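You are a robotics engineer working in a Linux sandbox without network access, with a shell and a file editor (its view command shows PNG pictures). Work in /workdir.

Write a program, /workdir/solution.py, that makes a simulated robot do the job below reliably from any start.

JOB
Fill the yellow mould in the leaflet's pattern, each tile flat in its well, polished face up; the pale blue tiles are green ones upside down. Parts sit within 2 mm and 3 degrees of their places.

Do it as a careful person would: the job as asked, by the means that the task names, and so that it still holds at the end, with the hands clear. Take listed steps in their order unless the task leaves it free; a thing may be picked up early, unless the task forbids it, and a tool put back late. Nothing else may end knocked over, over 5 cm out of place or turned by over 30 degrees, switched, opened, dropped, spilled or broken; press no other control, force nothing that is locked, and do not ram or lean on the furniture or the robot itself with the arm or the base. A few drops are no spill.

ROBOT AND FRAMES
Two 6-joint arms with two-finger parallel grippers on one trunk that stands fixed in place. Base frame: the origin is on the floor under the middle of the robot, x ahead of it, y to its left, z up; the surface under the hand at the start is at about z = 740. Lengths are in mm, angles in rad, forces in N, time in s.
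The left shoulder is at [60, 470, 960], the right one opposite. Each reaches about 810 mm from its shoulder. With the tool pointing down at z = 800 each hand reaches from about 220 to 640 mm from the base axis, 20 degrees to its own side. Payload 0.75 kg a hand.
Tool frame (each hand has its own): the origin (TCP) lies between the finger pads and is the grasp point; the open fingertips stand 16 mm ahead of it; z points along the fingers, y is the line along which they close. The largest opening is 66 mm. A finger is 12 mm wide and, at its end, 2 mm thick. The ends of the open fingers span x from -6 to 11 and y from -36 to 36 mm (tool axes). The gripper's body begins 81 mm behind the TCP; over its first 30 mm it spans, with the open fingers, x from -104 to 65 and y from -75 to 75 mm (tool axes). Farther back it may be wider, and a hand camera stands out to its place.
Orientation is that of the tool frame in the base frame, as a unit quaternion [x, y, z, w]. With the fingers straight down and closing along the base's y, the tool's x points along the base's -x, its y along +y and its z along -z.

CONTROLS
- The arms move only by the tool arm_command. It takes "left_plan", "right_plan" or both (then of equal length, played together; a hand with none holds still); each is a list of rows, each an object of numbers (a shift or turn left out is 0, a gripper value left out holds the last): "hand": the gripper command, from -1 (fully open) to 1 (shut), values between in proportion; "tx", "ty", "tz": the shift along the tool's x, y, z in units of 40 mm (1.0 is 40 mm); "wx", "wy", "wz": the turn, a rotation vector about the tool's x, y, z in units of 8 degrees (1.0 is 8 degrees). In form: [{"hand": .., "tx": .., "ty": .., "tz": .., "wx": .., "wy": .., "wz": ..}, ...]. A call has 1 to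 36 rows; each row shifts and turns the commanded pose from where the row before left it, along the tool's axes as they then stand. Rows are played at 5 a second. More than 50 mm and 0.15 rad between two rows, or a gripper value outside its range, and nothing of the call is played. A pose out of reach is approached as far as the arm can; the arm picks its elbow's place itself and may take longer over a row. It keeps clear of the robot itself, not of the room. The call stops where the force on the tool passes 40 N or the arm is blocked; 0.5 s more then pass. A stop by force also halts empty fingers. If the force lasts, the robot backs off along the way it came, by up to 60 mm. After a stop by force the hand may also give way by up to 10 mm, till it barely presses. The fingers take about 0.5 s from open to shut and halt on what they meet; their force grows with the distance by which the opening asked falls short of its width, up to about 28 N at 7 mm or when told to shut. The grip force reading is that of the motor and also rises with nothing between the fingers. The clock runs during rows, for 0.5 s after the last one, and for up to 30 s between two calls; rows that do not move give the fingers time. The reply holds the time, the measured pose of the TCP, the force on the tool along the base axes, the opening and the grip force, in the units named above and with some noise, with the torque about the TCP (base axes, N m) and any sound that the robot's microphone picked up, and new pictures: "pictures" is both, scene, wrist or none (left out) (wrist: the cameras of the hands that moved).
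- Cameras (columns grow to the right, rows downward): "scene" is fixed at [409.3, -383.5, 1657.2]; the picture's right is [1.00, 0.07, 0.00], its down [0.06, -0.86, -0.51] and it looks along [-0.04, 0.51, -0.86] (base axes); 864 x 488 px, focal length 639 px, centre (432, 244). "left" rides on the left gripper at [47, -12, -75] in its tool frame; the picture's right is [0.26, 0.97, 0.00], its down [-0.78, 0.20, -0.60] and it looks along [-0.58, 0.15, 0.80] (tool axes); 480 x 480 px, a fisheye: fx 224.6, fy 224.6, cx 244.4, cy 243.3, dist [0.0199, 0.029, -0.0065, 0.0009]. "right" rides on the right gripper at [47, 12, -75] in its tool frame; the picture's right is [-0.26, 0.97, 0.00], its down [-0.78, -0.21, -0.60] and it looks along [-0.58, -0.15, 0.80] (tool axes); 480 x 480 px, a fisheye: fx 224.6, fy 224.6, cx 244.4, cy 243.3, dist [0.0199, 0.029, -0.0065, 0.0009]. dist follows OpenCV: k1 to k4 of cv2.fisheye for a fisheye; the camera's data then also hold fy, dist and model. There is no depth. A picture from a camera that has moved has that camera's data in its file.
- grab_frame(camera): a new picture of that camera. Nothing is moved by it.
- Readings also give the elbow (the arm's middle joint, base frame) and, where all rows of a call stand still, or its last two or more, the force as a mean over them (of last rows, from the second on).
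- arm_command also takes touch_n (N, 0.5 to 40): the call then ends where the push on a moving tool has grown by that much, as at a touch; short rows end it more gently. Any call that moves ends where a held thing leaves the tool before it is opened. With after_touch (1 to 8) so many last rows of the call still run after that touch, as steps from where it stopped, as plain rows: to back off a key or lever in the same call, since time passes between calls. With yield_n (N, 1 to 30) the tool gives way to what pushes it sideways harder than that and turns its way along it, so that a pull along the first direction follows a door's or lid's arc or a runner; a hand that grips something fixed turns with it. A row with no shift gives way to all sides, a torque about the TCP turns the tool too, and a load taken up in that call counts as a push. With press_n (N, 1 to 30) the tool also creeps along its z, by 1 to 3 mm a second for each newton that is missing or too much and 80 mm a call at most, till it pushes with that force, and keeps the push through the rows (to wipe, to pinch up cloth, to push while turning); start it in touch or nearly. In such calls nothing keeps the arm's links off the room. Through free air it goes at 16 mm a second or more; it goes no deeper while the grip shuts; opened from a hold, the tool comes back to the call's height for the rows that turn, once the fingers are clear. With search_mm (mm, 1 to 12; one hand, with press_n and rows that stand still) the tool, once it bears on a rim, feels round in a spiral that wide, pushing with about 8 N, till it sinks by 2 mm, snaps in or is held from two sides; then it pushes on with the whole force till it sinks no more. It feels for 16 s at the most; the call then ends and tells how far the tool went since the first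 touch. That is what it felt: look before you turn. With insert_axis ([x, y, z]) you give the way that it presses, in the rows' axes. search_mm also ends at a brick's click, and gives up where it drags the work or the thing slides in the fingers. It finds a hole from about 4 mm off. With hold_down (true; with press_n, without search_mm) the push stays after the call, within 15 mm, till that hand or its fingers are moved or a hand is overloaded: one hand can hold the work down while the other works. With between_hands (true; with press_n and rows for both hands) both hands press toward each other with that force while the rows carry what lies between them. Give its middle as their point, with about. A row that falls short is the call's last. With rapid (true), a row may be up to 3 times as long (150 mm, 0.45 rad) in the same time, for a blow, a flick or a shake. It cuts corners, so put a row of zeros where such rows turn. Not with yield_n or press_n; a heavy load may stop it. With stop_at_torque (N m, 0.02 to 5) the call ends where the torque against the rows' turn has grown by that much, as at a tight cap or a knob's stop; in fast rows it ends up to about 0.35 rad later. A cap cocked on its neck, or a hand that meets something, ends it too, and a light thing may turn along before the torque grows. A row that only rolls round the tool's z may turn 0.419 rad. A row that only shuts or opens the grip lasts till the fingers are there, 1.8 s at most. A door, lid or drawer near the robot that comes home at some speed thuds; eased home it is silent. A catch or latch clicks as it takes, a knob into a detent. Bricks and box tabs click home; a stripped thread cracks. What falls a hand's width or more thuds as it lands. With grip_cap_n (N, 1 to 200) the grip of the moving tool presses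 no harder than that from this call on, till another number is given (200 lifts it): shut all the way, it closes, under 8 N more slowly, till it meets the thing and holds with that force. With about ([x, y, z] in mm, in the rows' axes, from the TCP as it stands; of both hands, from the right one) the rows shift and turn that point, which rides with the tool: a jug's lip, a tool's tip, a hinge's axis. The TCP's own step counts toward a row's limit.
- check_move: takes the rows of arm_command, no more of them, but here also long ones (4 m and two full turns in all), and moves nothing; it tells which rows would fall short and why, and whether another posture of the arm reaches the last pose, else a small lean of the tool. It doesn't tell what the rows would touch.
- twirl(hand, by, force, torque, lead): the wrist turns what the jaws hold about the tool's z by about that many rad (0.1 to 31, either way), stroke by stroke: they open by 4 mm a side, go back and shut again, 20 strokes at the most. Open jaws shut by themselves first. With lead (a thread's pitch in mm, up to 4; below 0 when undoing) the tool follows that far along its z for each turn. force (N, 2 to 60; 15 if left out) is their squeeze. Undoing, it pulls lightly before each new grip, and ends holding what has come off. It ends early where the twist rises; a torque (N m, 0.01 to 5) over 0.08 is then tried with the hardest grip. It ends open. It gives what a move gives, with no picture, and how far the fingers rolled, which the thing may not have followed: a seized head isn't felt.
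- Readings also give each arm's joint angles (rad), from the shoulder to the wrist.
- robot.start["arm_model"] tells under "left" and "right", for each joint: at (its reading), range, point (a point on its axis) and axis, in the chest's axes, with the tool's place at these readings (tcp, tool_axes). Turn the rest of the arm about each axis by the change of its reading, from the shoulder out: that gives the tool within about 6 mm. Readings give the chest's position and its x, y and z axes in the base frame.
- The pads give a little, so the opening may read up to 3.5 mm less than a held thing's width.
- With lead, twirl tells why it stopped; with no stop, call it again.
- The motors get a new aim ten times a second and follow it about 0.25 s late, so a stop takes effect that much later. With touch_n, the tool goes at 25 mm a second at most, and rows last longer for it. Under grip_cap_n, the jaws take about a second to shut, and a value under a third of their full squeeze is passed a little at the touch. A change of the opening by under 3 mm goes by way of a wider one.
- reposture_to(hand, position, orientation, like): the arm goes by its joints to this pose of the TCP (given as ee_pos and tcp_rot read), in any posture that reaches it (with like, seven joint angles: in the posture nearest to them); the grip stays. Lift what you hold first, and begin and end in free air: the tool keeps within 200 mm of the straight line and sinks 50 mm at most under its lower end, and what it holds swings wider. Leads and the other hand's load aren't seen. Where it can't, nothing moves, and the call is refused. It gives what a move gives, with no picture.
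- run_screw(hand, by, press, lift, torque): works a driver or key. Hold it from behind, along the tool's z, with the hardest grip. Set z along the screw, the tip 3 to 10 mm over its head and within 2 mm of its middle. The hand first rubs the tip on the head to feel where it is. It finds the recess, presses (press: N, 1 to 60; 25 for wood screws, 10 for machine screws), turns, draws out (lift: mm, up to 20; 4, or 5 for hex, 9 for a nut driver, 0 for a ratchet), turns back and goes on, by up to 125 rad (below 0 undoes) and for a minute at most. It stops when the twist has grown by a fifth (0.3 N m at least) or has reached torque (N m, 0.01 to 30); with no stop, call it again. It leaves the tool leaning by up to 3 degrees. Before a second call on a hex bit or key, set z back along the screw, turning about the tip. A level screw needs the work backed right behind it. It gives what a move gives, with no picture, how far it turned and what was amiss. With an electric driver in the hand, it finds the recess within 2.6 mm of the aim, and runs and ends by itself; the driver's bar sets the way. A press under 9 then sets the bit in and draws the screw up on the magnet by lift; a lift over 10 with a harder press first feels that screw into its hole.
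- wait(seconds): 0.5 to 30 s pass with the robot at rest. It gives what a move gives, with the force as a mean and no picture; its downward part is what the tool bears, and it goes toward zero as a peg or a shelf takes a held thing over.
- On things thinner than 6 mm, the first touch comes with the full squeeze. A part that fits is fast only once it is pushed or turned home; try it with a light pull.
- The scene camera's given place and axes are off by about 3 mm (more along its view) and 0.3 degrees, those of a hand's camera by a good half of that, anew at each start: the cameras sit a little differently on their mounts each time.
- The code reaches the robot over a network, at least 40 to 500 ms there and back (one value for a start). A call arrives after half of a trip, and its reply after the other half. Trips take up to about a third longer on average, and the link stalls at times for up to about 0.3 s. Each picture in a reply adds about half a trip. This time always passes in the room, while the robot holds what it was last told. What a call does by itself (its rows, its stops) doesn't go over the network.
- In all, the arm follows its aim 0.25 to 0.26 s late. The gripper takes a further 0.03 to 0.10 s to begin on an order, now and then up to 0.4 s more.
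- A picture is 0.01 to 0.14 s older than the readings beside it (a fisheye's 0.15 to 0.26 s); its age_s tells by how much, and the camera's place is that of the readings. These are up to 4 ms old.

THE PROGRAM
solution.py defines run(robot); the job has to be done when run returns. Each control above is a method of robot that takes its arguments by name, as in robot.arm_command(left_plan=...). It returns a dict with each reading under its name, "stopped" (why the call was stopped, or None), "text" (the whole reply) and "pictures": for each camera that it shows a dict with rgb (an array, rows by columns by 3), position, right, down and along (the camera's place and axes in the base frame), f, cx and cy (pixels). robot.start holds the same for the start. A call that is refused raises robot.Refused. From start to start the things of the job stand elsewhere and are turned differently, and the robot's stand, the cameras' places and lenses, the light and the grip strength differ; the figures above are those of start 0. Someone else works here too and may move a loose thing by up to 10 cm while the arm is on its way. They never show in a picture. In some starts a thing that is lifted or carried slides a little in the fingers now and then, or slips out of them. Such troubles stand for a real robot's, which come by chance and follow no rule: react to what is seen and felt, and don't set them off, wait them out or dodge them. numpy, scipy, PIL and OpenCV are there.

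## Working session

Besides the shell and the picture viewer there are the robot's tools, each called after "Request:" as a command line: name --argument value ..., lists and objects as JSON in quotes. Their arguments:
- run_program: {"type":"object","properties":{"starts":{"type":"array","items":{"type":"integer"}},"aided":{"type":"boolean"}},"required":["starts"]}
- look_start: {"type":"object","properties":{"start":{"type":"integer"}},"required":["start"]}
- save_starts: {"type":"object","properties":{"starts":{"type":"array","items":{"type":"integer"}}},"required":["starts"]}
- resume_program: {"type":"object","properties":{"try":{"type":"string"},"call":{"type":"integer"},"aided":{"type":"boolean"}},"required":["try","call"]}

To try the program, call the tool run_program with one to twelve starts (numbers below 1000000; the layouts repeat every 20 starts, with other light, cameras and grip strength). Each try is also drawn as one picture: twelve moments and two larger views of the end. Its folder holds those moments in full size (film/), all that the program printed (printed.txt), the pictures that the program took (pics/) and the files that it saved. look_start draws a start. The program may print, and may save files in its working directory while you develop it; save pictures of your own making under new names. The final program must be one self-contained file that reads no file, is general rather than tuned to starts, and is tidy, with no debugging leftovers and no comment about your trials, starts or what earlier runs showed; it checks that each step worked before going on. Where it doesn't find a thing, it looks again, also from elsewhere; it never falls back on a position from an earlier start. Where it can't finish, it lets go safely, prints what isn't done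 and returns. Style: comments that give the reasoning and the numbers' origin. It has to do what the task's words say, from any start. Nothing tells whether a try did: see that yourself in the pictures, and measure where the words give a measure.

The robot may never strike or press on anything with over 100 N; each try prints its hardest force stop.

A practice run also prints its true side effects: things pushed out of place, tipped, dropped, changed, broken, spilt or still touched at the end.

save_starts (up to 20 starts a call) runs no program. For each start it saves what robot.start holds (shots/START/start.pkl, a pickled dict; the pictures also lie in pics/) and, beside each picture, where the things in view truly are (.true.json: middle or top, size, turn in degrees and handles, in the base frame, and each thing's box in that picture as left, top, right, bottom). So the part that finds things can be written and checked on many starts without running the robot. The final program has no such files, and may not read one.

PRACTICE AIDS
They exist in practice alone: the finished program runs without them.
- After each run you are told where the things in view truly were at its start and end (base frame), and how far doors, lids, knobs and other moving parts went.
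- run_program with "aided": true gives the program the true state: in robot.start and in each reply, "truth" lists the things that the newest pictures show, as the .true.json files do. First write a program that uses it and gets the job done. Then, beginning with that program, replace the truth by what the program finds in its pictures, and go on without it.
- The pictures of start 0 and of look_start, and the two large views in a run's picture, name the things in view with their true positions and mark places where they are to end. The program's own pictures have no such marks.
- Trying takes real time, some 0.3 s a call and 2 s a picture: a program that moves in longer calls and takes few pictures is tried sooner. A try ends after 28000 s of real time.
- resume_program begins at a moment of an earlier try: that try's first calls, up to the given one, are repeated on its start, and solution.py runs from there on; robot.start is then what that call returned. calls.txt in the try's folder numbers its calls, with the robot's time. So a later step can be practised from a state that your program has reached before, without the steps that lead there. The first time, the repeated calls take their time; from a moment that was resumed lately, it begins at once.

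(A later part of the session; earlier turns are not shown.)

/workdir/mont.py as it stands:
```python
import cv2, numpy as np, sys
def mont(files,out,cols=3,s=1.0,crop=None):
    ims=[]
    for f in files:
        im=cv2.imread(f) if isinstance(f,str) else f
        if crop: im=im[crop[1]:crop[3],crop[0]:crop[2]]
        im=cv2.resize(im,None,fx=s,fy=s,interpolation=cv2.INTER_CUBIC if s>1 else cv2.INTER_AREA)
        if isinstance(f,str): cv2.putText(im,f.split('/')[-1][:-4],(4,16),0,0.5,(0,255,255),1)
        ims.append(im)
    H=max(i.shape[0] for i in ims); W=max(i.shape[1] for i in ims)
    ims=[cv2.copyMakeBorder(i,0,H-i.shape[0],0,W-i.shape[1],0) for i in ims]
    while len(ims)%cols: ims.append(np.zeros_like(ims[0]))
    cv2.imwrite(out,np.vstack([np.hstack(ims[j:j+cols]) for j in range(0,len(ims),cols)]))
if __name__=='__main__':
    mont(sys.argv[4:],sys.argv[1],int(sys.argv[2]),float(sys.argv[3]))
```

```bash
cd /workdir && cat src/c_arm.py src/d_bench.py
```

```text
# ---------------------------------------------------------------- arms

# Link lengths from the arm model. Its third joint is fixed; the others are waist, shoulder,
# elbow, forearm roll, wrist pitch and wrist roll.
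JOINTS = [0, 1, 3, 4, 5, 6]
UPPER_ARM = np.array([59.55, 0.0, 300.0])
FOREARM, HAND = 300.0, 199.75
DOWN = np.diag([-1.0, 1.0, -1.0, 1.0])   # fingers down, closing along y
OPEN, SHUT = -1.0, 1.0

# Friction: a joint stays this far (rad) behind its command, whichever way it runs.
FRICTION = np.array([5.7, 11.3, 7.0, 1.2, 1.0, 3.0]) * 1e-3

SAG = np.array([1.5] * 3 + [0.5 * DEG] * 3)   # how much the true pose strays from place to place
MAX_STRETCH = 588.0   # leaves 18 mm of the straight arm's length for corrections
# The gripper's body in the tool frame, and the robot's own platform in front of the table.
BODY = np.array(list(itertools.product((-104, 65), (-75, 75), (-81, -111))), float)
PLATFORM_FRONT, PLATFORM_TOP = 170.0, 833.0


def grip_for(opening):
    return 1 - opening / 33.1


class Arm:
    """One arm with its camera. Poses are true ones: the reading plus what pictures have shown."""

    def __init__(self, robot, name):
        self.robot, self.name = robot, name
        model = robot.start["arm_model"][name]
        self.shoulder = np.add(model["point"][1], robot.start["chest position"])
        self.side = np.sign(self.shoulder[1])
        self.sign = np.where([1, 0, 0, 1, 0, 1], np.sign(model["axis"][0][2]), 1)
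        self.limits = np.array(model["range"])[JOINTS]
        self.bias = np.zeros(6)            # what the commands have lately had to add
        self.fixes, self.model, self.latest = [], None, None
        self.held = self.grasp = None      # the tile in the fingers, and its pose in the tool frame
        self.grip = OPEN
        self.read(robot.start)
        self.aim = self.q + self.droop(self.q)   # the joints as commanded
        pic = Picture(robot.start["pictures"][name])
        tool = pose(orthonormal(model["tool_axes"]), self.reading[:3, 3])
        self.mount, _ = fit_mount(pic, inv(tool) @ pic.T, self.opening)
        self.table = pic.table

    def read(self, reply):
        self.reply = reply
        self.q = self.sign * np.array(reply[self.name + "_joint angles"])[JOINTS]
        self.reading = pose(Rotation.from_quat(reply[self.name + "_tcp_rot"]).as_matrix(),
                            reply[self.name + "_ee_pos"])
        self.opening = reply[self.name + "_gripper_width"]

    def forward(self, q):
        """The tool's pose at these joint angles, and its change with each of them."""
        links = (0 * UP, UPPER_ARM, FOREARM * UP, 0 * UP, 0 * UP, HAND * UP)
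        R, p, axes, points = np.eye(3), self.shoulder, [], []
        for angle, axis, link in zip(q, np.eye(3)[[2, 1, 1, 2, 1, 2]], links):
            axes.append(R @ axis)
            points.append(p)
            R = R @ rot(axis * angle)
            p = p + R @ link
        return pose(R, p), np.c_[np.cross(axes, p - np.array(points)), axes].T

    def stretch(self, T):
        """Distance from the shoulder to the wrist; 606 mm is the straight arm."""
        return np.linalg.norm(T[:3, 3] - HAND * T[:3, 2] - self.shoulder)

    def solutions(self, T):
        """The joint angles for a pose, with the wrist bent one way and the other."""
        wrist = T[:3, 3] - HAND * T[:3, 2] - self.shoulder
        upper, crank = np.linalg.norm(UPPER_ARM), np.arctan2(UPPER_ARM[0], UPPER_ARM[2])
        cosine = (wrist @ wrist - upper ** 2 - FOREARM ** 2) / (2 * upper * FOREARM)
        bend = np.arccos(np.clip(cosine, -1, 0.995))
        waist = np.arctan2(wrist[1], wrist[0])
        lift = np.arctan2(np.hypot(*wrist[:2]), wrist[2]) - crank - np.arctan2(
            FOREARM * np.sin(bend), upper + FOREARM * np.cos(bend))
        M = rot((0, -lift - crank - bend, 0)) @ rot(-UP * waist) @ T[:3, :3]
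        return [np.array([waist, lift, crank + bend, np.arctan2(s * M[1, 2], s * M[0, 2]),
                          s * np.arccos(np.clip(M[2, 2], -1, 1)),
                          np.arctan2(s * M[2, 1], -s * M[2, 0])]) for s in (1, -1)]

    def inverse(self, T, near):
        return min((near + wrap(q - near) for q in self.solutions(T)),
                   key=lambda q: abs(q - near).sum())

    def room(self, q):
        """How far the joint nearest to its limit is from it."""
        return min((q - self.limits[:, 0]).min(), (self.limits[:, 1] - q).min())

    # The true pose differs from the reading by offsets in the joints and in the tool's mounting,
    # and by some sag. A Gaussian process over the fixes that pictures gave predicts it.

    def offset_terms(self, q):
        T, J = self.forward(q)
        tool = np.kron(np.eye(2), T[:3, :3]) * ([3.0] * 3 + [2.5 * DEG] * 3)
        return np.c_[J * 0.8 * DEG, tool]

    @staticmethod
    def likeness(a, b):
        return np.exp(-((a - b) ** 2 * (3, 3, 3, 1, 1, 0.3)).sum(-1))

    def note_fix(self, T, noise):
        """Takes in a true pose of the tool, whose six parts are known to within noise."""
        offset = difference(T, self.reading)
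        self.fixes = [fix for fix in self.fixes
                      if self.likeness(fix[0], self.q) < 0.95 or np.any(fix[3] < noise)]
        self.fixes.append((self.q, self.offset_terms(self.q), offset, noise))
        qs, terms, offsets, noises = (np.array(part) for part in zip(*self.fixes))
        terms = np.vstack(terms)
        K = terms @ terms.T + np.kron(self.likeness(qs[:, None], qs), np.diag(SAG ** 2))
        weights = np.linalg.solve(K + np.diag(noises.ravel() ** 2), offsets.ravel())
        self.model = qs, weights.reshape(-1, 6) * SAG ** 2, terms.T @ weights
        self.latest = self.q, np.zeros(6)
        self.latest = self.q, offset - self.offset(self.q)   # near this fix, it holds exactly

    def offset(self, q):
        if not self.fixes:
            return np.zeros(6)
        qs, sags, sizes = self.model
        return (self.offset_terms(q) @ sizes + self.likeness(qs, q) @ sags
                + self.likeness(self.latest[0], q) * self.latest[1])

    @property
    def pose(self):
        return moved(self.reading, self.offset(self.q))

    def joints_for(self, T, near):
        """The joint readings at which the tool truly has this pose."""
        for _ in range(2):
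            near = self.inverse(moved(T, -self.offset(near)), near)
        return near

    def play(self, aims, grip=None, still=2):
        """Moves the command through these joint angles, in rows of at most 45 mm and 0.14 rad."""
        rows, last = [], self.aim
        self.grip = self.grip if grip is None else grip
        for aim in aims:
            for n in itertools.count(1):
                poses = [self.forward(q)[0] for q in np.linspace(last, aim, n + 1)]
                steps = [np.r_[S[:3, 3] / 40, rotvec(S[:3, :3]) / (8 * DEG)]
                         for S in (inv(A) @ B for A, B in zip(poses, poses[1:]))]
                if all(np.linalg.norm(s[:3]) < 1.2 and np.linalg.norm(s[3:]) < 1.05 for s in steps):
                    break
            rows += steps
            last = aim
        rows = [dict(zip(("tx", "ty", "tz", "wx", "wy", "wz"), map(float, step)), hand=self.grip)
                for step in rows + [np.zeros(6)] * still]
        for first in range(0, len(rows), 36):
            self.read(self.robot.arm_command(**{self.name + "_plan": rows[first:first + 36]}))
            if self.reply["stopped"]:
                self.aim = self.q.copy()
                raise Trouble(self.reply["stopped"])
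        self.aim = last

    @staticmethod
    def droop(q):
        """What the command has to add for the arm's weight: it grows with the level reaches."""
        elbow = UPPER_ARM[2] * np.sin(q[1]) + UPPER_ARM[0] * np.cos(q[1])
        forearm = FOREARM * np.sin(q[1] + q[2])
        return -1e-3 * np.array([0, 0.066 * elbow + 0.022 * forearm, 0.03 * forearm, 0, 0, 0])

    def follow(self, path, grip=None, learn=0.3):
        """Takes the joints along a path, commanding ahead of it by their friction and droop."""
        ways = [np.sign(q - last) * (abs(q - last) > 0.0012) for last, q in zip([self.q] + path, path)]
        self.play([q + self.droop(q) + self.bias + way * FRICTION for q, way in zip(path, ways)], grip)
        self.bias = np.clip(self.bias + learn * (path[-1] - self.q), -0.015, 0.015)

    def step(self, T, grip=None):
        """A short, straight move."""
        self.follow([self.joints_for(T, self.q)], grip)

    def settle(self, T, within, axes, tries=4):
        """Steps to T until it is within so many mm along these three axes, and so many degrees."""
        for _ in range(tries):
            self.step(T)
            miss = difference(T, self.pose)
            if np.all(np.r_[abs(miss[:3] @ axes), np.linalg.norm(miss[3:]) / DEG] < within):
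                break

    def posture(self, T):
        """The joint angles that give this true pose with room to spare, or None."""
        body = apply(T, BODY)
        floor = np.where(body[:, 0] < PLATFORM_FRONT + 20, PLATFORM_TOP, RAIL_TOP + 8) + 15
        if self.stretch(T) > MAX_STRETCH + 25 or np.any(body[:, 2] < floor):
            return None
        q = wrap(self.joints_for(T, min(self.solutions(T), key=lambda q: abs(q[3]))))
        roomy = self.room(q) > 0.15 and abs(q[4]) > 0.25   # a straight wrist swings wildly
        return q if roomy and self.stretch(self.forward(q)[0]) < MAX_STRETCH else None

    def effort(self, *poses):
        """A measure of how awkward these poses are; infinite if one is out of reach."""
        postures = [self.posture(T) for T in poses]
        if any(q is None for q in postures):
            return np.inf
        return max(abs(q[5]) + abs(q[3]) + 5 * max(0, 0.9 - q[2]) for q in postures)

    def travel(self, T, height, grip=None):
        """Up to the height, across in a straight line while the joints turn evenly, and down."""
        start, goal = self.pose, self.posture(T)
        if goal is None:
            raise Trouble("out of reach")
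        first = self.joints_for(raised(start, max(0, height - start[2, 3])), self.q)
        final = self.joints_for(raised(T, max(0, height - T[2, 3])), goal)
        a, b = self.forward(first)[0][:3, 3], self.forward(final)[0][:3, 3]
        n = int(max(np.linalg.norm(b - a) / 42, abs(final - first).max() / 0.12)) + 1
        path = [first] if start[2, 3] < height - 2 else []
        for share in np.linspace(0, 1, n + 1)[1:]:
            q = first + share * (final - first)
            for _ in range(4):      # waist, shoulder and elbow bring the tool onto the line
                now, J = self.forward(q)
                miss = a + share * (b - a) - now[:3, 3]
                J = J[:3, :3]
                q[:3] += np.linalg.solve(J.T @ J + 900 * np.eye(3), J.T @ miss)
            path.append(q)
        path += [goal] if T[2, 3] < height - 2 else []
        self.follow(path, grip, 0.6)

    def look(self):
        pic = Picture(self.robot.grab_frame(camera=self.name)["pictures"][self.name])
        pic.T, pic.table = self.pose @ self.mount, self.table
        pic.hide_gripper(self.mount, self.opening)
        return pic


# ---------------------------------------------------------------- what lies on the table

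WORK_MIDDLE, WORK_REACH = (450.0, 100.0), (270.0, 600.0)   # the part of the table that is searched
VIEW_HEIGHT = 950.0     # from here a hand camera shows a whole rack between the open fingers
CARRY_HEIGHT = 808.0    # a carried tile clears those on the racks by 20 mm
STRAY = 170.0           # no tile gets farther than this from the racks and the mould
WELLS = [(i, j) for i in (3, 2, 1, 0) for j in range(4)]   # the leaflet's order: far row first


def doubts(sideways, height, tilt, yaw):
    return np.array([sideways, sideways, height, tilt * DEG, tilt * DEG, yaw * DEG])


def quality(shares):
    """One number for a fit: 1 if all edges were found, 0 if too few sides are in sight."""
    seen = shares[~np.isnan(shares)]
    return 0.0 if len(seen) < 3 else (seen.mean() + seen.min()) / 2 - 0.1 * (len(seen) < 4)


def note_face(pic, tile):
    """A face that has passed for blue gets the colour that it shows in good light."""
    if tile.colour == "blue" and tilt_of(tile.T) < 35 * DEG:
        tile.colour = next((colour for colour in ("green", "red", "cream")
                            if face_share(pic, tile, [colour]) > 0.5), "blue")


class Bench:
    """The two arms and the map of the table, which every picture brings up to date."""

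    def __init__(self, robot):
        self.robot = robot
        self.arms = self.left, self.right = Arm(robot, "left"), Arm(robot, "right")
        self.mould, self.racks, self.loose = None, [], []
        self.charted = []     # things whose place the fixed camera gave, and that still lie there
        self.parked = set()

    def other(self, arm):
        return self.right if arm is self.left else self.left

    def park(self, arm):
        if arm not in self.parked:
            arm.travel(shift(290, 440 * arm.side, 900) @ DOWN, 900)
            self.parked.add(arm)

    def go(self, arm, T, grip=None):
        """Takes one hand to a pose over the table, with the other one out of its way."""
        self.park(self.other(arm))
        self.parked.discard(arm)
        arm.travel(T, CARRY_HEIGHT, grip)

    def view(self, arm, x, y, height=VIEW_HEIGHT):
        """Looks down on this spot, or toward it from as near as the arm gets."""
        T = shift(x - 15, y, height) @ DOWN
        while arm.stretch(T) > MAX_STRETCH - 25:
            T[:2, 3] += 5 * unit(arm.shoulder[:2] - T[:2, 3])
        self.go(arm, T, None if arm.held else OPEN)
        pic = self.look(arm)
        if not arm.fixes:
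            pic.balance()
            arm.table = pic.table
        return pic

    def look(self, arm):
        pic = arm.look()
        if arm.held:
            self.check_held(arm, pic)
        return pic

    def match(self, pic, thing, doubt, reach=0):
        """Finds the thing in the picture, up to reach mm from where it was. Returns the quality."""
        before, guesses = thing.T, [thing.T]
        tiles = [tile.T for tile in self.loose if tile is not thing]
        if reach:
            hits = find(pic, thing.colour, before, reach, 0.4)[:4]
            hits.sort(key=lambda hit: distance(hit[1], before) / 400 - hit[0])
            guesses = [T for _, T in hits] + guesses
        best = 0, before
        for guess in guesses:
            for reaches in ((5, 3, 2, 1.5, 1.5), (10, 7, 4, 2.5, 1.5, 1.5)):
                thing.T = guess
                shares = fit(pic, thing, doubt, tiles, reaches)
                # Behind one side of a shaded tile stands the other gripper, which is as dark.
                score = quality(np.sort(shares)[1:] if thing.colour == "shaded" else shares)
                if score > best[0] and (thing.kind != "tile" or not reach or
                                        face_share(pic, thing, LOOKS[thing.colour]) > 0.3):
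                    best = score, thing.T
                if best[0] > 0.85:
                    break
            if best[0] > 0.6:
                break
        thing.T = best[1] if best[0] > 0.5 else before
        if best[0] > 0.5:
            note_face(pic, thing)
        return best[0]

    def sight(self, arm, thing, reach=0, pic=None):
        """Measures the thing, and the tile in the hand, with the hand's camera.

        As the thing's height and level are known, the picture also corrects those of the hand.
        """
        pic = pic or self.look(arm)
        before = thing.T
        if thing.level is None:
            doubt = doubts(6, 6, 4, 4) if reach else doubts(2, 2, 1.5, 2)
        else:
            doubt = doubts(6, 3, 0.8 if arm.fixes else 4, 4) if reach else doubts(2, 1.5, 0.4, 1.5)
        if all(self.match(pic, thing, doubt, r) <= 0.5 for r in dict.fromkeys((reach, reach + 110))):
            raise Trouble(f"the {thing.kind} isn't seen")
        if thing.level is not None:
            true = flat(*thing.T[:2, 3], thing.level, yaw_of(thing.T))
            noise = doubts(500, 1, 1, 90) if thing.kind == "tile" else doubts(500, 0.5, 0.3, 90)
            if thing in self.charted and distance(thing.T, before) < 30:
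                true, noise = before, doubts(3, 0.5, 0.3, 0.7)
            pic.T = true @ inv(thing.T) @ pic.T
            thing.T = true
            arm.note_fix(pic.T @ inv(arm.mount), noise)
        if arm.held:
            arm.held.T = arm.pose @ arm.grasp
        return pic

    def check_held(self, arm, pic):
        """Measures how the tile sits in the fingers, where it may have slid."""
        tile = arm.held
        tile.T = arm.pose @ arm.grasp
        if not 44 < arm.opening < 50:
            raise Trouble("the tile has left the fingers")
        # What lies behind the tile changes and can mislead a fit, so the grasp stands while it fits.
        if quality(fit(pic, tile, doubts(0.1, 0.1, 0.1, 0.1), [], (1.5,))) < 0.7:
            if all(self.match(pic, tile, doubt, reach) <= 0.5 for doubt, reach in
                   ((doubts(1.5, 1.5, 1.5, 1), 0), (doubts(5, 5, 8, 5), 0), (doubts(5, 5, 8, 5), 20))):
                raise Trouble("the tile in the fingers isn't seen")
        arm.grasp = inv(arm.pose) @ tile.T
        note_face(pic, tile)
        pic.hide(tile)

    def chart(self, pic):
        """Looks for those of the mould and the racks that haven't been found yet."""
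        for kind, wanted in (("mould", 1), ("rack", 2)):
            known = self.racks if kind == "rack" else [self.mould] * (self.mould is not None)
            middle = flat(*WORK_MIDDLE, TABLE + HALF[kind][2], 0)
            for _, T in find(pic, kind, middle, WORK_REACH, 0.45)[:3] if len(known) < wanted else ():
                thing = Thing(kind, T)
                doubt = doubts(8, 0, 0, 3) if pic.dist is None else doubts(12, 10, 4, 4)
                if (len(known) < wanted and all(distance(T, k.T) > 200 for k in known)
                        and np.nansum(fit(pic, thing, doubt, [])[:4]) > 2.2):
                    thing.T = flat(*thing.T[:2, 3], thing.level, yaw_of(thing.T))
                    known.append(thing)
                    self.mould = thing if kind == "mould" else self.mould
                    self.charted += [thing] * (pic.dist is None)

    def first_map(self):
        pic = Picture(self.robot.start["pictures"]["scene"])
        pic.balance()
        self.chart(pic)
        for x, y in itertools.product((450, 330), (130, 420, -130)):
            if self.mould and len(self.racks) == 2:
                break
            self.chart(self.view(self.left if y > 0 else self.right, x, y, 1000))
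        if not self.mould:
            raise Trouble("the mould isn't found")

    def support(self, T):
        """The height of the middle of a tile that lies flat here, or None if it can't lie flat."""
        corners = apply(T, [(x, y, 0) for x in (-22, 22) for y in (-22, 22)])
        for rack in self.racks:
            x, y, _ = apply(inv(rack.T), T[:3, 3])
            if abs(x) < 145 and abs(abs(y) - SLOTS[0][1] * -1) < 13:
                return RAIL_TOP + 4
        if all(thing.outside(corners).min() > 0 for thing in self.racks + [self.mould]):
            return TABLE + 4
        return None

    def scan(self, pic, x, y, reach=230):
        """The tiles outside the wells that this picture shows around a spot, with scores."""
        eye, found = pic.T[:3, 3], []
        for colour in ("red", "blue", "cream"):
            for score, T in find(pic, colour, flat(x, y, RAIL_TOP, 0), reach, 0.55)[:10]:
                def at(height):
                    along = (height - eye[2]) / (T[2, 3] - eye[2])
                    return pose(T[:3, :3], eye + along * (T[:3, 3] - eye))

                if any(distance(at(WELL_FLOOR + 4), placed(self.mould, well)) < 9 and
                       LOOKS[seated.colour] == LOOKS[colour] for well, seated in self.mould.filled.items()):
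                    continue
                levels = [h for h in (RAIL_TOP + 4, TABLE + 4) if self.support(at(h)) == h]
                tile = Thing(colour, at(levels[0] if levels else RIB_TOP + 6))
                tile.level = levels[0] if levels else None
                near = min(thing.outside(tile.T[:3, 3]) for thing in self.racks + [self.mould])
                if near > STRAY:
                    continue
                fitted = self.match(pic, tile, doubts(3, 0.3, 0.3, 4) if levels else doubts(4, 5, 8, 6))
                # On a rack nothing else has a tile's colour; elsewhere the edges have to agree.
                if score + fitted > (0.75 if tile.level == RAIL_TOP + 4 else 1.35):
                    found.append((score + fitted, tile))
        return found

    def survey(self):
        """Looks the table over from above, from more places as long as tiles are missing."""
        wanted = len(WELLS) - len(self.mould.filled) - sum(bool(arm.held) for arm in self.arms)
        spots = [(self.mould, self.mould.T[:2, 3])] + [(rack, rack.T[:2, 3]) for rack in self.racks]
        spots += [(None, xy) for xy in itertools.product((330, 560), (-300, -60, 180, 420, 620))]
        self.loose, found = [], []
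        for thing, (x, y) in spots:
            if thing is None and len(self.loose) >= wanted:
                break
            arm = self.left if y > 0 or thing is self.mould else self.right
            pic = self.view(arm, x, y)
            if thing:
                self.sight(arm, thing, 60, pic)
            found += self.scan(pic, x, y)
            self.loose = []
            for score, tile in sorted(found, key=lambda hit: -hit[0]):
                if all(distance(tile.T, known.T) > 30 for known in self.loose):
                    self.loose.append(tile)
        self.charted = []
```

```bash
cd /workdir && cat src/e_job.py; cat x_log.py e5.py rv.py sm.py
```

```text
# ---------------------------------------------------------------- handling the tiles

GRIP_DEPTH = 4.5    # of the fingertips below a tile's top: they don't fit between seated tiles
HOVER = 30.0        # above a tile, for the picture that the grasp is aimed by
PICK_OPENING = 62.0
LEANS = sorted(np.arange(-40, 36, 5) * DEG, key=abs)   # a leaning hand reaches farther

# A well has 0.75 mm of play, about what the arm scatters by. So the tile goes in tilted, with
# its lowest corner toward the wells that are still empty: that corner dips into the well well
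# clear of its walls and is then pushed up to them, and the tile drops flat when it is let go.
LOW = np.array([-1.0, 1.0])
LOW_CORNER = np.r_[24 * LOW, -4.0]
TILT = turn(*np.cross(UP, unit(np.r_[LOW, 0])) * 9 * DEG)


def grasp_pose(T, side, lean, above=0.0):
    """The tool's pose for gripping a tile at T; a leaning fingertip has one corner lower."""
    depth = GRIP_DEPTH - 2.5 * abs(np.sin(lean)) - above
    return (T @ shift(0, 0, 4 - depth) @ turn(0, 0, side * np.pi / 2) @ DOWN
            @ turn(0, lean, 0) @ shift(*-TIP))


def entry(mould, well, sideways, height):
    """The tilted tile with its low corner so far toward the well's corner, and over the ribs."""
    corner = np.r_[LOW * (24 + np.asarray(sideways)), RIB_TOP + height - WELL_FLOOR - 4]
    return placed(mould, well) @ shift(*corner) @ TILT @ shift(*-LOW_CORNER)


def best_quarter(arm, T, hold, above):
    """(effort, turn): the easiest of the four turns in which a tile so held can come to T."""
    turns = [turn(0, 0, k * np.pi / 2) for k in range(4)]
    return min(((arm.effort(T @ Q @ hold, raised(T @ Q @ hold, above)), Q) for Q in turns),
               key=lambda option: option[0])


class Job(Bench):
    def obstacles(self, P, ignore):
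        """The height of what the map has at these points."""
        height = np.full(len(P), TABLE)
        seated = [Thing("green", placed(self.mould, well)) for well in self.mould.filled]
        for thing in self.racks + [self.mould] + seated + self.loose:
            if thing is not ignore:
                height = np.maximum(height, (thing.outside(P) < 1) * thing.corners()[:, 2].max())
        return height

    def best_side(self, arm, T, lean, tile=None):
        """(effort, side) of the easiest grasp at T; of a tile, one where the fingers have room."""
        tips = TIP + [(x, y, 0) for x in (-TIP_HALF, TIP_HALF) for y in (-34, -27, 27, 34)]
        options = []
        for side in range(4):
            G = grasp_pose(T, side, lean)
            effort = arm.effort(G, grasp_pose(T, side, lean, HOVER))
            if tile and effort < np.inf:
                effort += 8 * max(0, (self.obstacles(apply(G, tips), tile) - apply(G, tips)[:, 2]).max())
            options.append((effort, side))
        return min(options)

    def best_lean(self, arm, *places):
        """(cost, lean) of the least lean with which the arm can hold a tile at all these poses."""
        for lean in LEANS:
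            effort = 0
            for T in places:
                effort += self.best_side(arm, T, lean)[0]
                if effort == np.inf:
                    break
            else:
                return (lean / DEG) ** 2 / 25 + effort, lean
        return np.inf, 0

    def grip(self, arm, tile, side, lean):
        """From over the tile, guides the open fingers down beside it and shuts them."""
        self.sight(arm, tile, 30)
        for _ in range(7):
            miss = inv(grasp_pose(tile.T, side, lean)) @ arm.pose
            along, across, high = turn(0, lean, 0)[:3, :3] @ (apply(miss, TIP) - TIP)
            turned = np.linalg.norm(rotvec(miss[:3, :3])) / DEG
            if abs(high) < 1.0 and abs(across) < 2.5 and abs(along) < 3.5 and turned < 2:
                break
            if np.hypot(along, across) > 12 or turned > 8:
                if arm.posture(grasp_pose(tile.T, side, lean)) is None:
                    raise Trouble("the tile isn't where it can be gripped so")
                arm.step(grasp_pose(tile.T, side, lean, HOVER))
                self.sight(arm, tile, 15)
            else:
                arm.settle(grasp_pose(tile.T, side, lean), (2, 2, 0.7, 1.5), tile.T[:3, :3])
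                self.sight(arm, tile)
        else:
            raise Trouble("the fingers don't get to the tile")
        arm.play([arm.aim], SHUT, still=0)
        if not 44 < arm.opening < 50:
            raise Trouble("the grip missed the tile")
        # Shutting centres the tile between the fingers and squares it with them.
        grasp = inv(arm.pose) @ tile.T
        across = max(itertools.chain(grasp[:3, :2].T, -grasp[:3, :2].T), key=lambda axis: axis[1])
        normal = grasp[:3, 2]
        arm.grasp = pose(rot(normal * (np.cross(across, (0, 1, 0)) @ normal)) @ grasp[:3, :3],
                         grasp[:3, 3] * (1, 0, 1))
        arm.held = tile

    def pick(self, arm, tile, lean):
        side = self.best_side(arm, tile.T, lean, tile)[1]
        self.go(arm, grasp_pose(tile.T, side, lean, HOVER), grip_for(PICK_OPENING))
        self.grip(arm, tile, side, lean)
        self.loose.remove(tile)
        tile.level = None
        arm.step(raised(arm.pose, 25))

    def let_go(self, arm, away):
        arm.held = None
        arm.play([arm.aim], grip_for(PICK_OPENING - 3), still=1)
        arm.step(shift(*away) @ arm.pose)

    def carry(self, arm, T, above):
        """Brings the tile over the pose T, turned by the quarter turns that suit the arm best."""
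        arm.grasp = arm.grasp @ inv(best_quarter(arm, T, inv(arm.grasp), above)[1])
        self.go(arm, raised(T @ inv(arm.grasp), above))

    def insert(self, arm, well):
        tile, mould = arm.held, self.mould

        def move(sideways, height, within, tries=3):
            goal = entry(mould, well, sideways, height) @ inv(arm.grasp)
            if arm.stretch(goal) > MAX_STRETCH + 25:
                raise Trouble("the well is out of reach")
            arm.settle(goal, within, mould.T[:3, :3], tries)

        def state(reach=0):
            """Where the low corner is, as entry counts it, and by what angle the tile is askew."""
            self.sight(arm, mould, reach)
            T = inv(placed(mould, well)) @ tile.T
            corner = apply(T, LOW_CORNER)
            return (corner[:2] * LOW - 24, corner[2] + WELL_FLOOR + 4 - RIB_TOP,
                    abs(yaw_of(T @ inv(TILT))) / DEG)

        self.carry(arm, entry(mould, well, -2, 0), 22)
        if np.linalg.norm(state(30)[0]) > 15:
            move(-2, 22, (3, 3, 3, 2))
            state(10)
        for _ in range(8):
            move(-2.3, 3.5, (1.5, 1.5, 1.8, 0.6))
            sideways, height, askew = state()
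            if abs(sideways + 2.3).max() > 2.0 or height > 7 or askew > 1.0:
                continue
            move(-2.0, -2.0, (9, 9, 1.0, 9))
            move(2.0, -2.7, (1.1, 1.1, 1.2, 9))
            sideways, height, askew = state()
            if abs(sideways - 0.6).max() < 1.8 and height < -1.0 and askew < 1.6:
                break
            arm.step(raised(arm.pose, 3.5 - height))
        else:
            raise Trouble("the tile doesn't go into its well")
        self.let_go(arm, 25 * UP)
        self.check_seated(arm, tile, well)

    def check_seated(self, arm, tile, well):
        mould = self.mould
        tile.T, tile.in_well = placed(mould, well), True
        mould.filled[well] = tile
        pic = self.sight(arm, mould)
        tile.T = placed(mould, well)
        score = self.match(pic, tile, doubts(1.5, 2, 3, 1.5))
        off = inv(placed(mould, well)) @ tile.T
        if score > 0.5 and off[2, 3] < 1.3 and tilt_of(off) < 2.7 * DEG and abs(off[:2, 3]).max() < 1.6:
            return
        del mould.filled[well]
        tile.in_well = False
        self.loose.append(tile)
        print("not seated", well)

    def relay_spot(self, arm, hold):
        """A free place where this arm can put a tile down and the other one can take it."""
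        other, things = self.other(arm), self.racks + [self.mould]
        spots = [rack.T @ shift(x, y, RAIL_TOP + 4 - rack.T[2, 3]) for rack in self.racks
                 for x, y in SLOTS]
        for x, y in itertools.product(np.arange(self.near_edge + 40, 520, 20), range(-200, 201, 20)):
            if all(thing.outside((x, y)) > 65 for thing in things):
                yaw = np.arctan2(y - other.shoulder[1], x - other.shoulder[0])
                spots.append(flat(x, y, TABLE + 4, wrap(yaw, np.pi / 2)))
        spots = [T for T in spots if all(distance(T, tile.T) > 70 for tile in self.loose)]
        spots.sort(key=lambda T: max(np.linalg.norm(T[:2, 3] - other.shoulder[:2]),
                                     np.linalg.norm(T[:2, 3] - arm.shoulder[:2]) - 60))
        return next((T for T in spots if best_quarter(arm, T, hold, 35)[0] < np.inf), None)

    def set_down(self, arm):
        tile, spot = arm.held, self.relay_spot(arm, inv(arm.grasp))
        if spot is None:
            raise Trouble("there is no free place for the tile")
        beside = min(self.racks + [self.mould], key=lambda thing: thing.outside(spot[:3, 3]))
        place = inv(beside.T) @ spot
        self.carry(arm, spot, 35)
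        self.sight(arm, beside, 20)
        spot = beside.T @ place
        arm.settle(raised(spot, 0.3) @ inv(arm.grasp), (3, 3, 1, 2), np.eye(3))
        self.let_go(arm, 30 * UP)
        tile.T, tile.level = spot, spot[2, 3]
        self.loose.append(tile)

    def hand_over(self, giver, target):
        """Turns the held tile over: the other hand takes it from below, across the first grip."""
        tile, taker = giver.held, self.other(giver)
        lean = self.best_lean(taker, target)[1]
        over = turn(np.pi, 0, 0)
        facing = shift(400, 0, 910) @ turn(-giver.side * np.pi / 2, 0, 0)
        across = int(abs(giver.grasp[1, 1]) > 0.7)
        options = []
        for roll, side in itertools.product(np.arange(8) * np.pi / 4, (across, across + 2)):
            T = facing @ turn(0, 0, roll)
            G = grasp_pose(T @ over, side, lean)
            effort = giver.effort(T @ inv(giver.grasp)) + taker.effort(G, shift(0, 60 * taker.side, 0) @ G)
            options.append((effort + 3 * G[0, 0], roll, side))   # a wall behind it shows it best
        _, roll, side = min(options)
        self.park(taker)
        self.parked.clear()
        giver.travel(facing @ turn(0, 0, roll) @ inv(giver.grasp), 910)
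        self.look(giver)
        turned = Thing("shaded", tile.T @ over)
        turned.level = None
        taker.travel(grasp_pose(turned.T, side, lean, 110), 910, grip_for(66))
        taker.step(grasp_pose(turned.T, side, lean, HOVER + 10))
        self.grip(taker, turned, side, lean)
        self.let_go(giver, 60 * tile.T[:3, 2])
        taker.step(shift(*60 * turned.T[:3, 2]) @ taker.pose)
        turned.colour = "blue"     # until it is seen to be green
        self.carry(taker, target, 60)
        self.look(taker)
        if turned.colour == "blue":       # tipped a little, it no longer mirrors the lamp
            taker.step(taker.pose @ turn(0.3, 0, 0))
            self.look(taker)

    def fetch(self, well, colour):
        """Picks up the tile that is the easiest to bring into this well."""
        target = entry(self.mould, well, 0, 0)
        options = []
        for tile, arm in itertools.product(self.loose, self.arms):
            bonus = 100 * (self.mould.outside(tile.T[:3, 3]) < 24) + 8 * (arm is self.right)
            if tile.colour == colour:
                cost, lean = self.best_lean(arm, tile.T, target)
                options.append((cost - bonus, False, arm, tile, lean))
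            if tile.colour == colour or (tile.colour, colour) == ("blue", "green"):
                cost, lean = self.best_lean(arm, tile.T)
                cost += 45 + self.best_lean(self.other(arm), target)[0] / 2
                options.append((cost - bonus, tile.colour == colour, arm, tile, lean))
        cost, relay, arm, tile, lean = min(options, key=lambda option: option[0], default=[np.inf] * 5)
        if cost == np.inf:
            raise Trouble(f"no {colour} tile can be brought to the next well")
        if relay:
            lean = next((lean for lean in LEANS if self.best_side(arm, tile.T, lean)[0] < np.inf and
                         self.relay_spot(arm, grasp_pose(np.eye(4), 0, lean)) is not None), lean)
        print(well, colour, tile.colour, relay, arm.name, round(lean / DEG))
        self.pick(arm, tile, lean)
        return relay

    def fill(self, well, colour):
        """Makes the next move toward filling this well."""
        relay = not any(arm.held for arm in self.arms) and self.fetch(well, colour)
        arm = self.left if self.left.held else self.right
        target = entry(self.mould, well, 0, 0)
        if arm.held.colour == "blue":
            self.hand_over(arm, target)
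        elif (arm.held.colour == colour and not relay
              and best_quarter(arm, target, inv(arm.grasp), 22)[0] < np.inf):
            self.insert(arm, well)
        else:
            self.set_down(arm)

    def recover(self):
        for arm in self.arms:
            if not 44 < arm.opening < 50:
                arm.held = None
            if not arm.held:
                arm.play([arm.aim], OPEN)
            if arm not in self.parked:
                arm.step(arm.pose @ shift(0, 0, -30))
        holder = next((arm for arm in self.arms if arm.held), None)
        if holder:
            self.sight(holder, self.mould, 60, self.view(holder, *self.mould.T[:2, 3]))
        else:
            self.survey()

    def work(self):
        self.first_map()
        self.near_edge = min(thing.corners()[:, 0].min() for thing in self.racks + [self.mould])
        self.survey()
        names = dict(R="red", G="green", C="cream")
        pattern = {(3 - r, 3 - c): names[k] for r, row in enumerate("RGGC GRCG GCRG CGGR".split())
                   for c, k in enumerate(row)}
        for _ in range(60):
            empty = [well for well in WELLS if well not in self.mould.filled]
            if not empty:
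                break
            try:
                self.fill(empty[0], pattern[empty[0]])
            except Trouble as trouble:
                print("trouble:", trouble)
                self.recover()
        for arm in self.arms:
            self.park(arm)


def run(robot):
    Job(robot).work()


# ---- development log
import pickle, time, traceback, builtins
np.set_printoptions(precision=1, suppress=True, linewidth=170, floatmode='fixed')
LOG=[]; OUT=open('log.txt','w'); N=[0,0.0]
def print(*a): builtins.print(f'[{N[0]:4d} {N[1]:5.0f}]',*a,file=OUT,flush=True)
def fmt(d): return f"{d[:3]} {d[3:]/DEG}"
class Proxy:
    def __init__(s,r): s._r=r; s.start=r.start; s.Refused=r.Refused
    def __getattr__(s,k):
        def f(**kw):
            r=getattr(s._r,k)(**kw); N[0]+=1; N[1]=r.get('t',N[1])
            if r.get('stopped'): print('STOPPED',r['stopped'])
            return r
        return f
def patch(cls,name):
    def deco(g):
        old=getattr(cls,name); setattr(cls,name,lambda *a,**k:g(old,*a,**k))
    return deco
@patch(Arm,'look')
def _(old,arm):
    pic=old(arm); pic.n=N[0]; pic.arm=arm.name
    LOG.append(dict(k='look',n=N[0],arm=arm.name,q=arm.q,reading=arm.reading,cam=pic.T,mount=arm.mount,opening=arm.opening,table=arm.table,grasp=arm.grasp if arm.held else None)); return pic
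@patch(Arm,'play')
def _(old,arm,aims,*a,**k):
    q,aim=arm.q,arm.aim
    try: return old(arm,aims,*a,**k)
    finally: LOG.append(dict(k='play',n=N[0],arm=arm.name,q0=q,aim0=aim,q=arm.q,aim=arm.aim,steps=len(aims),bias=arm.bias.copy(),force=arm.reply[arm.name+'_ft_force'],opening=arm.opening,grip=arm.reply[arm.name+'_grasp_force']))
@patch(Arm,'step')
def _(old,arm,T):
    p=arm.pose; want=arm.joints_for(T,arm.q); old(arm,T); LOG[-1].update(want=want,goal=T,pose=arm.pose,pose0=p)
    print('      step',(T[:3,3]-p[:3,3]),'miss',fmt(difference(arm.pose,T)),'F',np.array(arm.reply[arm.name+'_ft_force']))
@patch(Bench,'match')
def _(old,self,pic,thing,doubt,reach=0):
    b=thing.T; r=old(self,pic,thing,doubt,reach)
    LOG.append(dict(k='match',n=getattr(pic,'n',0),cam=pic.T,table=pic.table,colour=thing.colour,before=b,after=thing.T,doubt=doubt,reach=reach,score=r,filled=list(thing.filled),in_well=thing.in_well,
        held=any(a.held is thing for a in self.arms),loose=[t.T for t in self.loose if t is not thing]))
    if not getattr(self,'quiet',0): print('    match',thing.colour,'held' if LOG[-1]['held'] else 'well' if thing.in_well else '',reach,f'{r:.2f}',fmt(difference(thing.T,b)))
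    return r
@patch(Bench,'scan')
def _(old,self,*a):
    self.quiet=1; r=old(self,*a); self.quiet=0; print('  scan',[(t.colour[0],round(float(s),2),int(t.T[0,3]),int(t.T[1,3])) for s,t in r]); return r
@patch(Bench,'sight')
def _(old,self,arm,thing,*a):
    r=old(self,arm,thing,*a)
    if arm.held and thing is self.mould and getattr(self,'cur',None):
        T=inv(placed(thing,self.cur))@arm.held.T; c=apply(T,LOW_CORNER)
        print('   state',c[:2]*LOW-24,f'h {c[2]+WELL_FLOOR+4-RIB_TOP:.1f}',rotvec((T@inv(TILT))[:3,:3])/DEG,f'depth {4-apply(inv(arm.grasp),TIP)[2]:.1f}')
    return r
for _n in ('fetch','pick','insert','set_down','hand_over','let_go','survey','recover','grip'):
    def _f(old,self,*a,_n=_n):
        print(' ',_n)
        if _n=='insert': self.cur=a[1]
        if _n=='set_down': self.cur=None
        r=old(self,*a)
        if _n=='survey': print('  loose',len(self.loose),[(t.colour[0],int(t.T[0,3]),int(t.T[1,3]),t.level) for t in self.loose])
        if _n=='grip': print('  gripped',a[0].opening,f'depth {4-apply(inv(a[0].grasp),TIP)[2]:.1f}')
        return r
    patch(Job,_n)(_f)
@patch(Bench,'check_held')
def _(old,self,arm,pic):
    b=arm.pose@arm.grasp; t=arm.held
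    LOG.append(dict(k='match',n=pic.n,cam=pic.T,table=pic.table,colour=t.colour,before=b,after=b,doubt=doubts(.1,.1,.1,.1),reach=0,score=0,filled=[],in_well=False,held=True,loose=[])); e=LOG[-1]
    old(self,arm,pic); e['after']=t.T
class Enough(Exception): pass
_run=run
def run(robot):
    try: _run(Proxy(robot))
    except Enough: pass
    except Exception: print(traceback.format_exc()); builtins.print('CRASH',traceback.format_exc()[-300:])
    finally: pickle.dump(LOG,open('log.pkl','wb'))

@patch(Job,'recover')
def _(old,self):
    self.rec=getattr(self,'rec',0)+1
    if self.rec>2: raise Enough
    return old(self)
@patch(Job,'check_seated')
def _(old,self,arm,tile,well):
    old(self,arm,tile,well)
    if well not in self.mould.filled:
        self.mould.filled[well]=tile; self.loose.remove(tile)
# replay helpers
exec(open('/workdir/dev.py').read())
def getlog(run):
    d=glob.glob(f'/workdir/runs/{run}*')[0]; return d,pickle.load(open(d+'/log.pkl','rb'))
def picof(d,LOG,n):
    e=[e for e in LOG if e['k']=='look' and e['n']==n][0]
    k=[x['n'] for x in LOG if x['k']=='look'].index(n)
    fs=[f for f in sorted(glob.glob(d+'/pics/*.png'),key=lambda f:int(f.split('/')[-1].split('_')[0])) if '/000_' not in f and 'scene' not in f]
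    p=loadpic(fs[k]); p.T=e['cam']; p.table=e['table']; p.hide_gripper(e['mount'],e['opening']); p.e=e
    return p
def thingof(e,key='after'):
    t=Thing(e['colour'],e[key]); t.filled={w:None for w in e['filled']}; t.in_well=e['in_well']; return t
def show(d,LOG,n,s=2,key='after'):
    p=picof(d,LOG,n); ms=[e for e in LOG if e['k']=='match' and e['n']==n]
    im=None
    for e in ms:
        p.T=e['cam']
        o=overlay(p,[thingof(e,key)],s,e['loose'] if e['colour'] in('mould','rack') else [])
        if im is None: im=o
        else:
            base=overlay(p,[],s); m=(o!=base).any(2); im[m]=o[m]
    return im if im is not None else overlay(p,[],s)
def zoom(d,LOG,n,z=4,r=90,which=0,key='after',gain=1.0,raw=False):
    p=picof(d,LOG,n); ms=[e for e in LOG if e['k']=='match' and e['n']==n]; e=ms[which]; p.T=e['cam']
    t=thingof(e,key); ts=[] if raw else [t]+[thingof(x) for x in ms if x['colour'] in('mould',)][-1:]
    im=crop(p,t,z,r,ts,gain); cv2.putText(im,str(n),(5,20),0,0.7,(255,255,255),2); return im
import sys,re,glob
# compact summary: one line per tile, with everything unusual
d=glob.glob('/workdir/runs/'+sys.argv[1]+'*')[0]; a=int(sys.argv[2]) if len(sys.argv)>2 else 0; b=int(sys.argv[3]) if len(sys.argv)>3 else 1e9
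out=''
for l in open(d+'/log.txt'):
    m=re.match(r'\[ *(\d+) +(\d+)\] *(.*)',l)
    if not m: out+='\n'+l.strip()[:150]; continue
    n,t,s=int(m[1]),m[2],re.sub(r' +',' ',m[3]).replace('[ ','[')
    if not a<=n<=b: continue
    if re.match(r'\(\d',s): out+=f'\n{n} {t}s {s.replace(" False","").replace(" True"," RELAY")}:'
    elif s.startswith('gripped'): out+=' g'+s.split()[-1]
    elif s.startswith('state'):
        v=re.findall(r'-?\d+\.\d',s); out+=f' <{v[0]},{v[1]},{v[2]}|{v[5]}>' if abs(float(v[2]))<10 else ' .'
    elif s.startswith('match'):
        v=re.findall(r'-?\d+\.\d+',s)
        if ' well ' in s: out+=f' W{v[0]}[{",".join(v[1:6])}]'
        elif ' held ' in s: out+=f' H{n}:{v[0]}[{",".join(v[1:7])}]'
        elif float(v[0])<0.7 or max(abs(float(x)) for x in v[1:4])>7: out+=f' !{n}{s[5:].split("]")[0]}]'
    elif s.startswith(('step','scan','fetch','pick','grip','insert','let_go')): pass
    elif s.startswith('loose'): out+=' '+s.split(' [')[0]
    else: out+=f' #{n} {s[:70]}'
print(out)
```

```bash
cd /workdir && cat dev.py lg.sh t27.py t29.py; ls runs; python3 sm.py 012_start7; python3 sm.py 012_start17
```

```text
import pickle, json, glob, sys, time
for f in sorted(glob.glob('/workdir/src/[a-y]_*.py')): exec(compile(open(f).read(),f,'exec'))
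np.set_printoptions(precision=2, suppress=True, linewidth=170)
from mont import mont
from truth import load
def start(i): return pickle.load(open(f'/workdir/shots/{i}/start.pkl','rb'))
def loadpic(f):
    d=json.load(open(f[:-4]+'.json')); d['rgb']=cv2.imread(f)[...,::-1].copy(); return Picture(d)

def overlay(pic,things,s=2,tiles=()):
    im=pic.rgb[...,::-1]*(0.6+0.4*pic.usable[...,None]); im=cv2.resize(im.astype(np.uint8),None,fx=s,fy=s,interpolation=cv2.INTER_CUBIC)
    for t in things:
        r=outline(t,apply(inv(t.T),pic.T[:3,3])); P=apply(t.T,r[:,:3]); k=~hidden(P,pic.T[:3,3],[x for x in tiles if x is not t])
        for u in pic.pixels(P[k]): cv2.circle(im,tuple(int(((a+.5)*s-.5)*16) for a in u),10,(255,255,0),-1,cv2.LINE_AA,4)
    return im
def logpic(e,s=0):
    p=Picture(start(s)['pictures'][e['arm']]); p.rgb=e['rgb'].astype(np.float32); p.T=e['cam']; p.table=e['table']; p.hide_gripper(e['mount'],e['opening']); return p
def crop(pic,thing,z=4,r=85,things=None,gain=1.0,tiles=()):
    u=pic.pixels(thing.T[:3,3]); im=overlay(pic,things if things is not None else [thing],z,tiles)
    im=cv2.copyMakeBorder(im,r*z,r*z,r*z,r*z,0); x,y=(np.clip(u,0,479)*z).astype(int)
    return np.clip(im[y:y+2*r*z,x:x+2*r*z]*float(gain),0,255).astype(np.uint8)
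#!/bin/bash
# lg.sh run from to : compact log
awk -v a=${2:-0} -v b=${3:-99999} '{n=substr($0,2,4)+0; if (substr($0,1,1)!="[" || (n>=a && n<=b)) print}' runs/$1*/log.txt | sed -E 's/ +/ /g; s/\[ /[/g; s/ F \[.*//; s/-0\.0/0/g; s/ 0\.0/ 0/g' | cut -c1-${4:-170}
# replays the matches of a run with the present code
exec(open('/workdir/rv.py').read())
np.set_printoptions(precision=2, suppress=True, linewidth=200, floatmode='fixed')
d,L=getlog(sys.argv[1]); ns=[int(a) for a in sys.argv[2:]]
class B(Bench):
    def __init__(s): pass
b=B()
for n in ns:
    p=picof(d,L,n)
    for e in [e for e in L if e['k']=='match' and e['n']==n]:
        p.T=e['cam']; p.table=e['table']; t=thingof(e,'before'); b.loose=[Thing('red',T) for T in e['loose']]
        s=b.match(p,t,e['doubt'],e['reach']); sh=fit(p,t,e['doubt']*.2,e['loose'],(1.5,))
        print(n,e['colour'],t.colour,e['before'][:3,3].round(),f"was {e['score']:.2f} now {s:.2f}",sh,difference(t.T,e['before'])[:3])
        if e['held']: p.hide(t)
exec(open('/workdir/rv.py').read())
np.set_printoptions(precision=2, suppress=True, linewidth=200, floatmode='fixed')
d,L=getlog('011')
class B(Bench):
    def __init__(s): pass
b=B(); b.loose=[]; ims=[]
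for n in (41,52):
    p=picof(d,L,n); e=[e for e in L if e['k']=='match' and e['n']==n][0]; t=Thing('shaded',e['before'])
    print([(round(s,2),difference(T,t.T)[:3]) for s,T in find(p,'shaded',t.T,30,0.4)])
    s=b.match(p,t,e['doubt'],30); print(s,fit(p,t,e['doubt']*.1,[],(1.5,)),difference(t.T,e['before'])[:3],difference(t.T,e['before'])[3:]/DEG, 'cam x axis',(p.T@inv(p.e['mount']))[:3,0])
    ims.append(crop(p,t,3,80,gain=2))
mont(ims,'v/d.png',2,1)
002_start1
003_start0
004_start0
005_start0
005_start1
006_start0
006_start19
006_start4
006_start7
007_start0
007_start17
007_start4
007_start7
008_start0
009_start0
009_start7
010_start0
010_start7
011_start0
012_start0
012_start17
012_start7
 #0 survey !8 rack 60 0.99 [-1.4 7.7 -0.9] loose 16
8 23s (3, 0) cream cream left 0: !11 cream 30 0.57 [-0.6 2.4 1.1] g5.3 . !19 mould 0 0.00 [0.0 0.0 0.0] !19 mould 110 0.08 [0.0 0.0 0.0] #19 trouble: the mould isn't seen #19 recover . . <-2.5,-2.9,5.2|0.0> <-0.3,-0.4,-3.1|0.3> W1.00[0.3,0.0,-1.0,-0.4,0.1]
38 89s (3, 1) green green left 0: !40 green 30 0.60 [-0.4 1.1 0.6] g4.6 . <-3.7,-3.6,4.6|0.5> H54:0.82[-0.8,-0.2,0.5,0.2,-0.8,-0.4] <0.3,0.1,-3.2|-0.7> W0.97[0.3,0.2,-0.3,-0.0,0.3]
57 123s (3, 2) green green left 0: g5.0 . <-3.0,-2.2,4.5|0.2> <1.7,-0.8,-3.9|-0.5> W0.91[0.3,-0.3,-0.0,-0.3,1.0]
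79 160s (3, 3) red red left 0: g5.1 . <-3.8,-3.7,4.4|0.1> <0.6,0.1,-2.2|-0.2> W0.97[-0.9,0.1,1.5,0.6,1.9] #100 not seated (3, 3)
100 193s (2, 0) green green left 0: g3.8 . <-2.6,-3.3,3.8|0.2> H117:0.82[-0.5,0.0,0.7,-0.1,1.2,-0.2] <0.2,0.2,-3.0|0.3> W0.89[-1.9,-0.0,1.8,-0.9,0.4] #120 not seated (2, 0)
120 225s (2, 1) cream cream left 0: g5.6 H129:0.94[-1.4,-0.0,-0.1,-0.4,-0.1,-0.3] . <-3.0,-2.1,3.7|-0.1> <0.0,0.3,-3.6|0.2> W1.00[0.0,0.4,-0.8,-0.3,-0.6]
138 255s (2, 2) red red left 0: g4.4 . H152:0.77[0.2,-0.1,-0.4,0.0,-0.7,0.0] <-3.9,-3.8,1.6|-0.0> H155:0.70[-0.7,-0.2,0.5,-0.5,-0.8,-0.6] <0.3,-0.1,-3.4|-0.7> W0.90[-0.0,0.3,-0.0,-0.7,-0.6]
158 287s (2, 3) green blue right 0: g5.6 #165 hand_over H167:0.77[0.2,-0.7,0.0,-0.5,0.5,-1.4] g4.8 . <-2.7,-3.4,3.5|0.1> H193:0.90[-0.8,-0.4,1.0,0.2,0.4,-0.0] <1.0,-0.2,-1.7|-0.4> W0.93[-0.5,0.5,0.4,-2.2,0.3]
196 363s (1, 0) green green right 15: g3.5 H208:0.86[-0.6,0.5,0.3,-1.9,-1.1,-0.2] . H212:0.86[-0.0,-1.0,-1.3,1.6,0.4,0.0] <-1.9,-2.1,2.5|-0.2> H218:0.86[0.2,0.1,0.4,1.0,0.2,-0.0] !218 mould 0 0.33 [0.0 0.0 0.0] !218 mould 110 0.33 [0.0 0.0 0.0] #218 trouble: the mould isn't seen #218 recover . #222 set_down H224:0.92[-0.8,-0.9,1.9,0.7,0.2,0.1]
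228 430s (1, 0) green green right -20: g4.0 . <-1.2,-2.5,2.7|0.1> <0.9,2.8,-0.7|-0.2> <-3.3,-1.3,4.3|-0.2> H258:0.88[-0.0,0.2,0.2,2.9,-0.2,-0.3] <3.2,4.0,-1.0|-0.3> <-2.3,-2.2,5.0|-0.1> <0.4,1.8,-1.4|0.0> W0.85[0.5,0.4,-1.4,0.4,0.2]
270 493s (1, 1) red red RELAY right 0: g5.0 #277 set_down !279 rack 20 0.00 [0.0 0.0 0.0] !279 rack 130 0.00 [0.0 0.0 0.0] #279 trouble: the rack isn't seen
 #0 survey !8 rack 60 0.97 [-6.1 16.3 0.7] loose 16
8 21s (3, 0) cream cream left 0: g4.9 !18 mould 30 0.68 [1.6 2.6 -0.1] . !20 mould 0 0.00 [0.0 0.0 0.0] !20 mould 110 0.00 [0.0 0.0 0.0] #20 trouble: the mould isn't seen #20 recover H24:0.72[0.0,-0.0,-0.2,-0.2,-0.8,-0.1] . . H30:0.92[0.1,0.0,0.5,0.5,-0.9,-0.1] <-2.8,-1.0,0.6|-0.0> <-0.6,-2.4,-0.8|-0.0> <-2.0,-1.1,3.2|-0.0> <0.1,0.0,-3.9|0.0> W0.94[-0.3,0.3,-0.8,1.4,-0.6]
44 86s (3, 1) green green left 0: g4.6 #51 STOPPED stopped in row 13 (left hand): the held thing left the tool; t #51 trouble: stopped in row 13 (left hand): the held thing left the tool;  #51 recover #54 survey loose 15
61 127s (3, 1) green green left 0: #99 trouble: the fingers don't get to the tile
```

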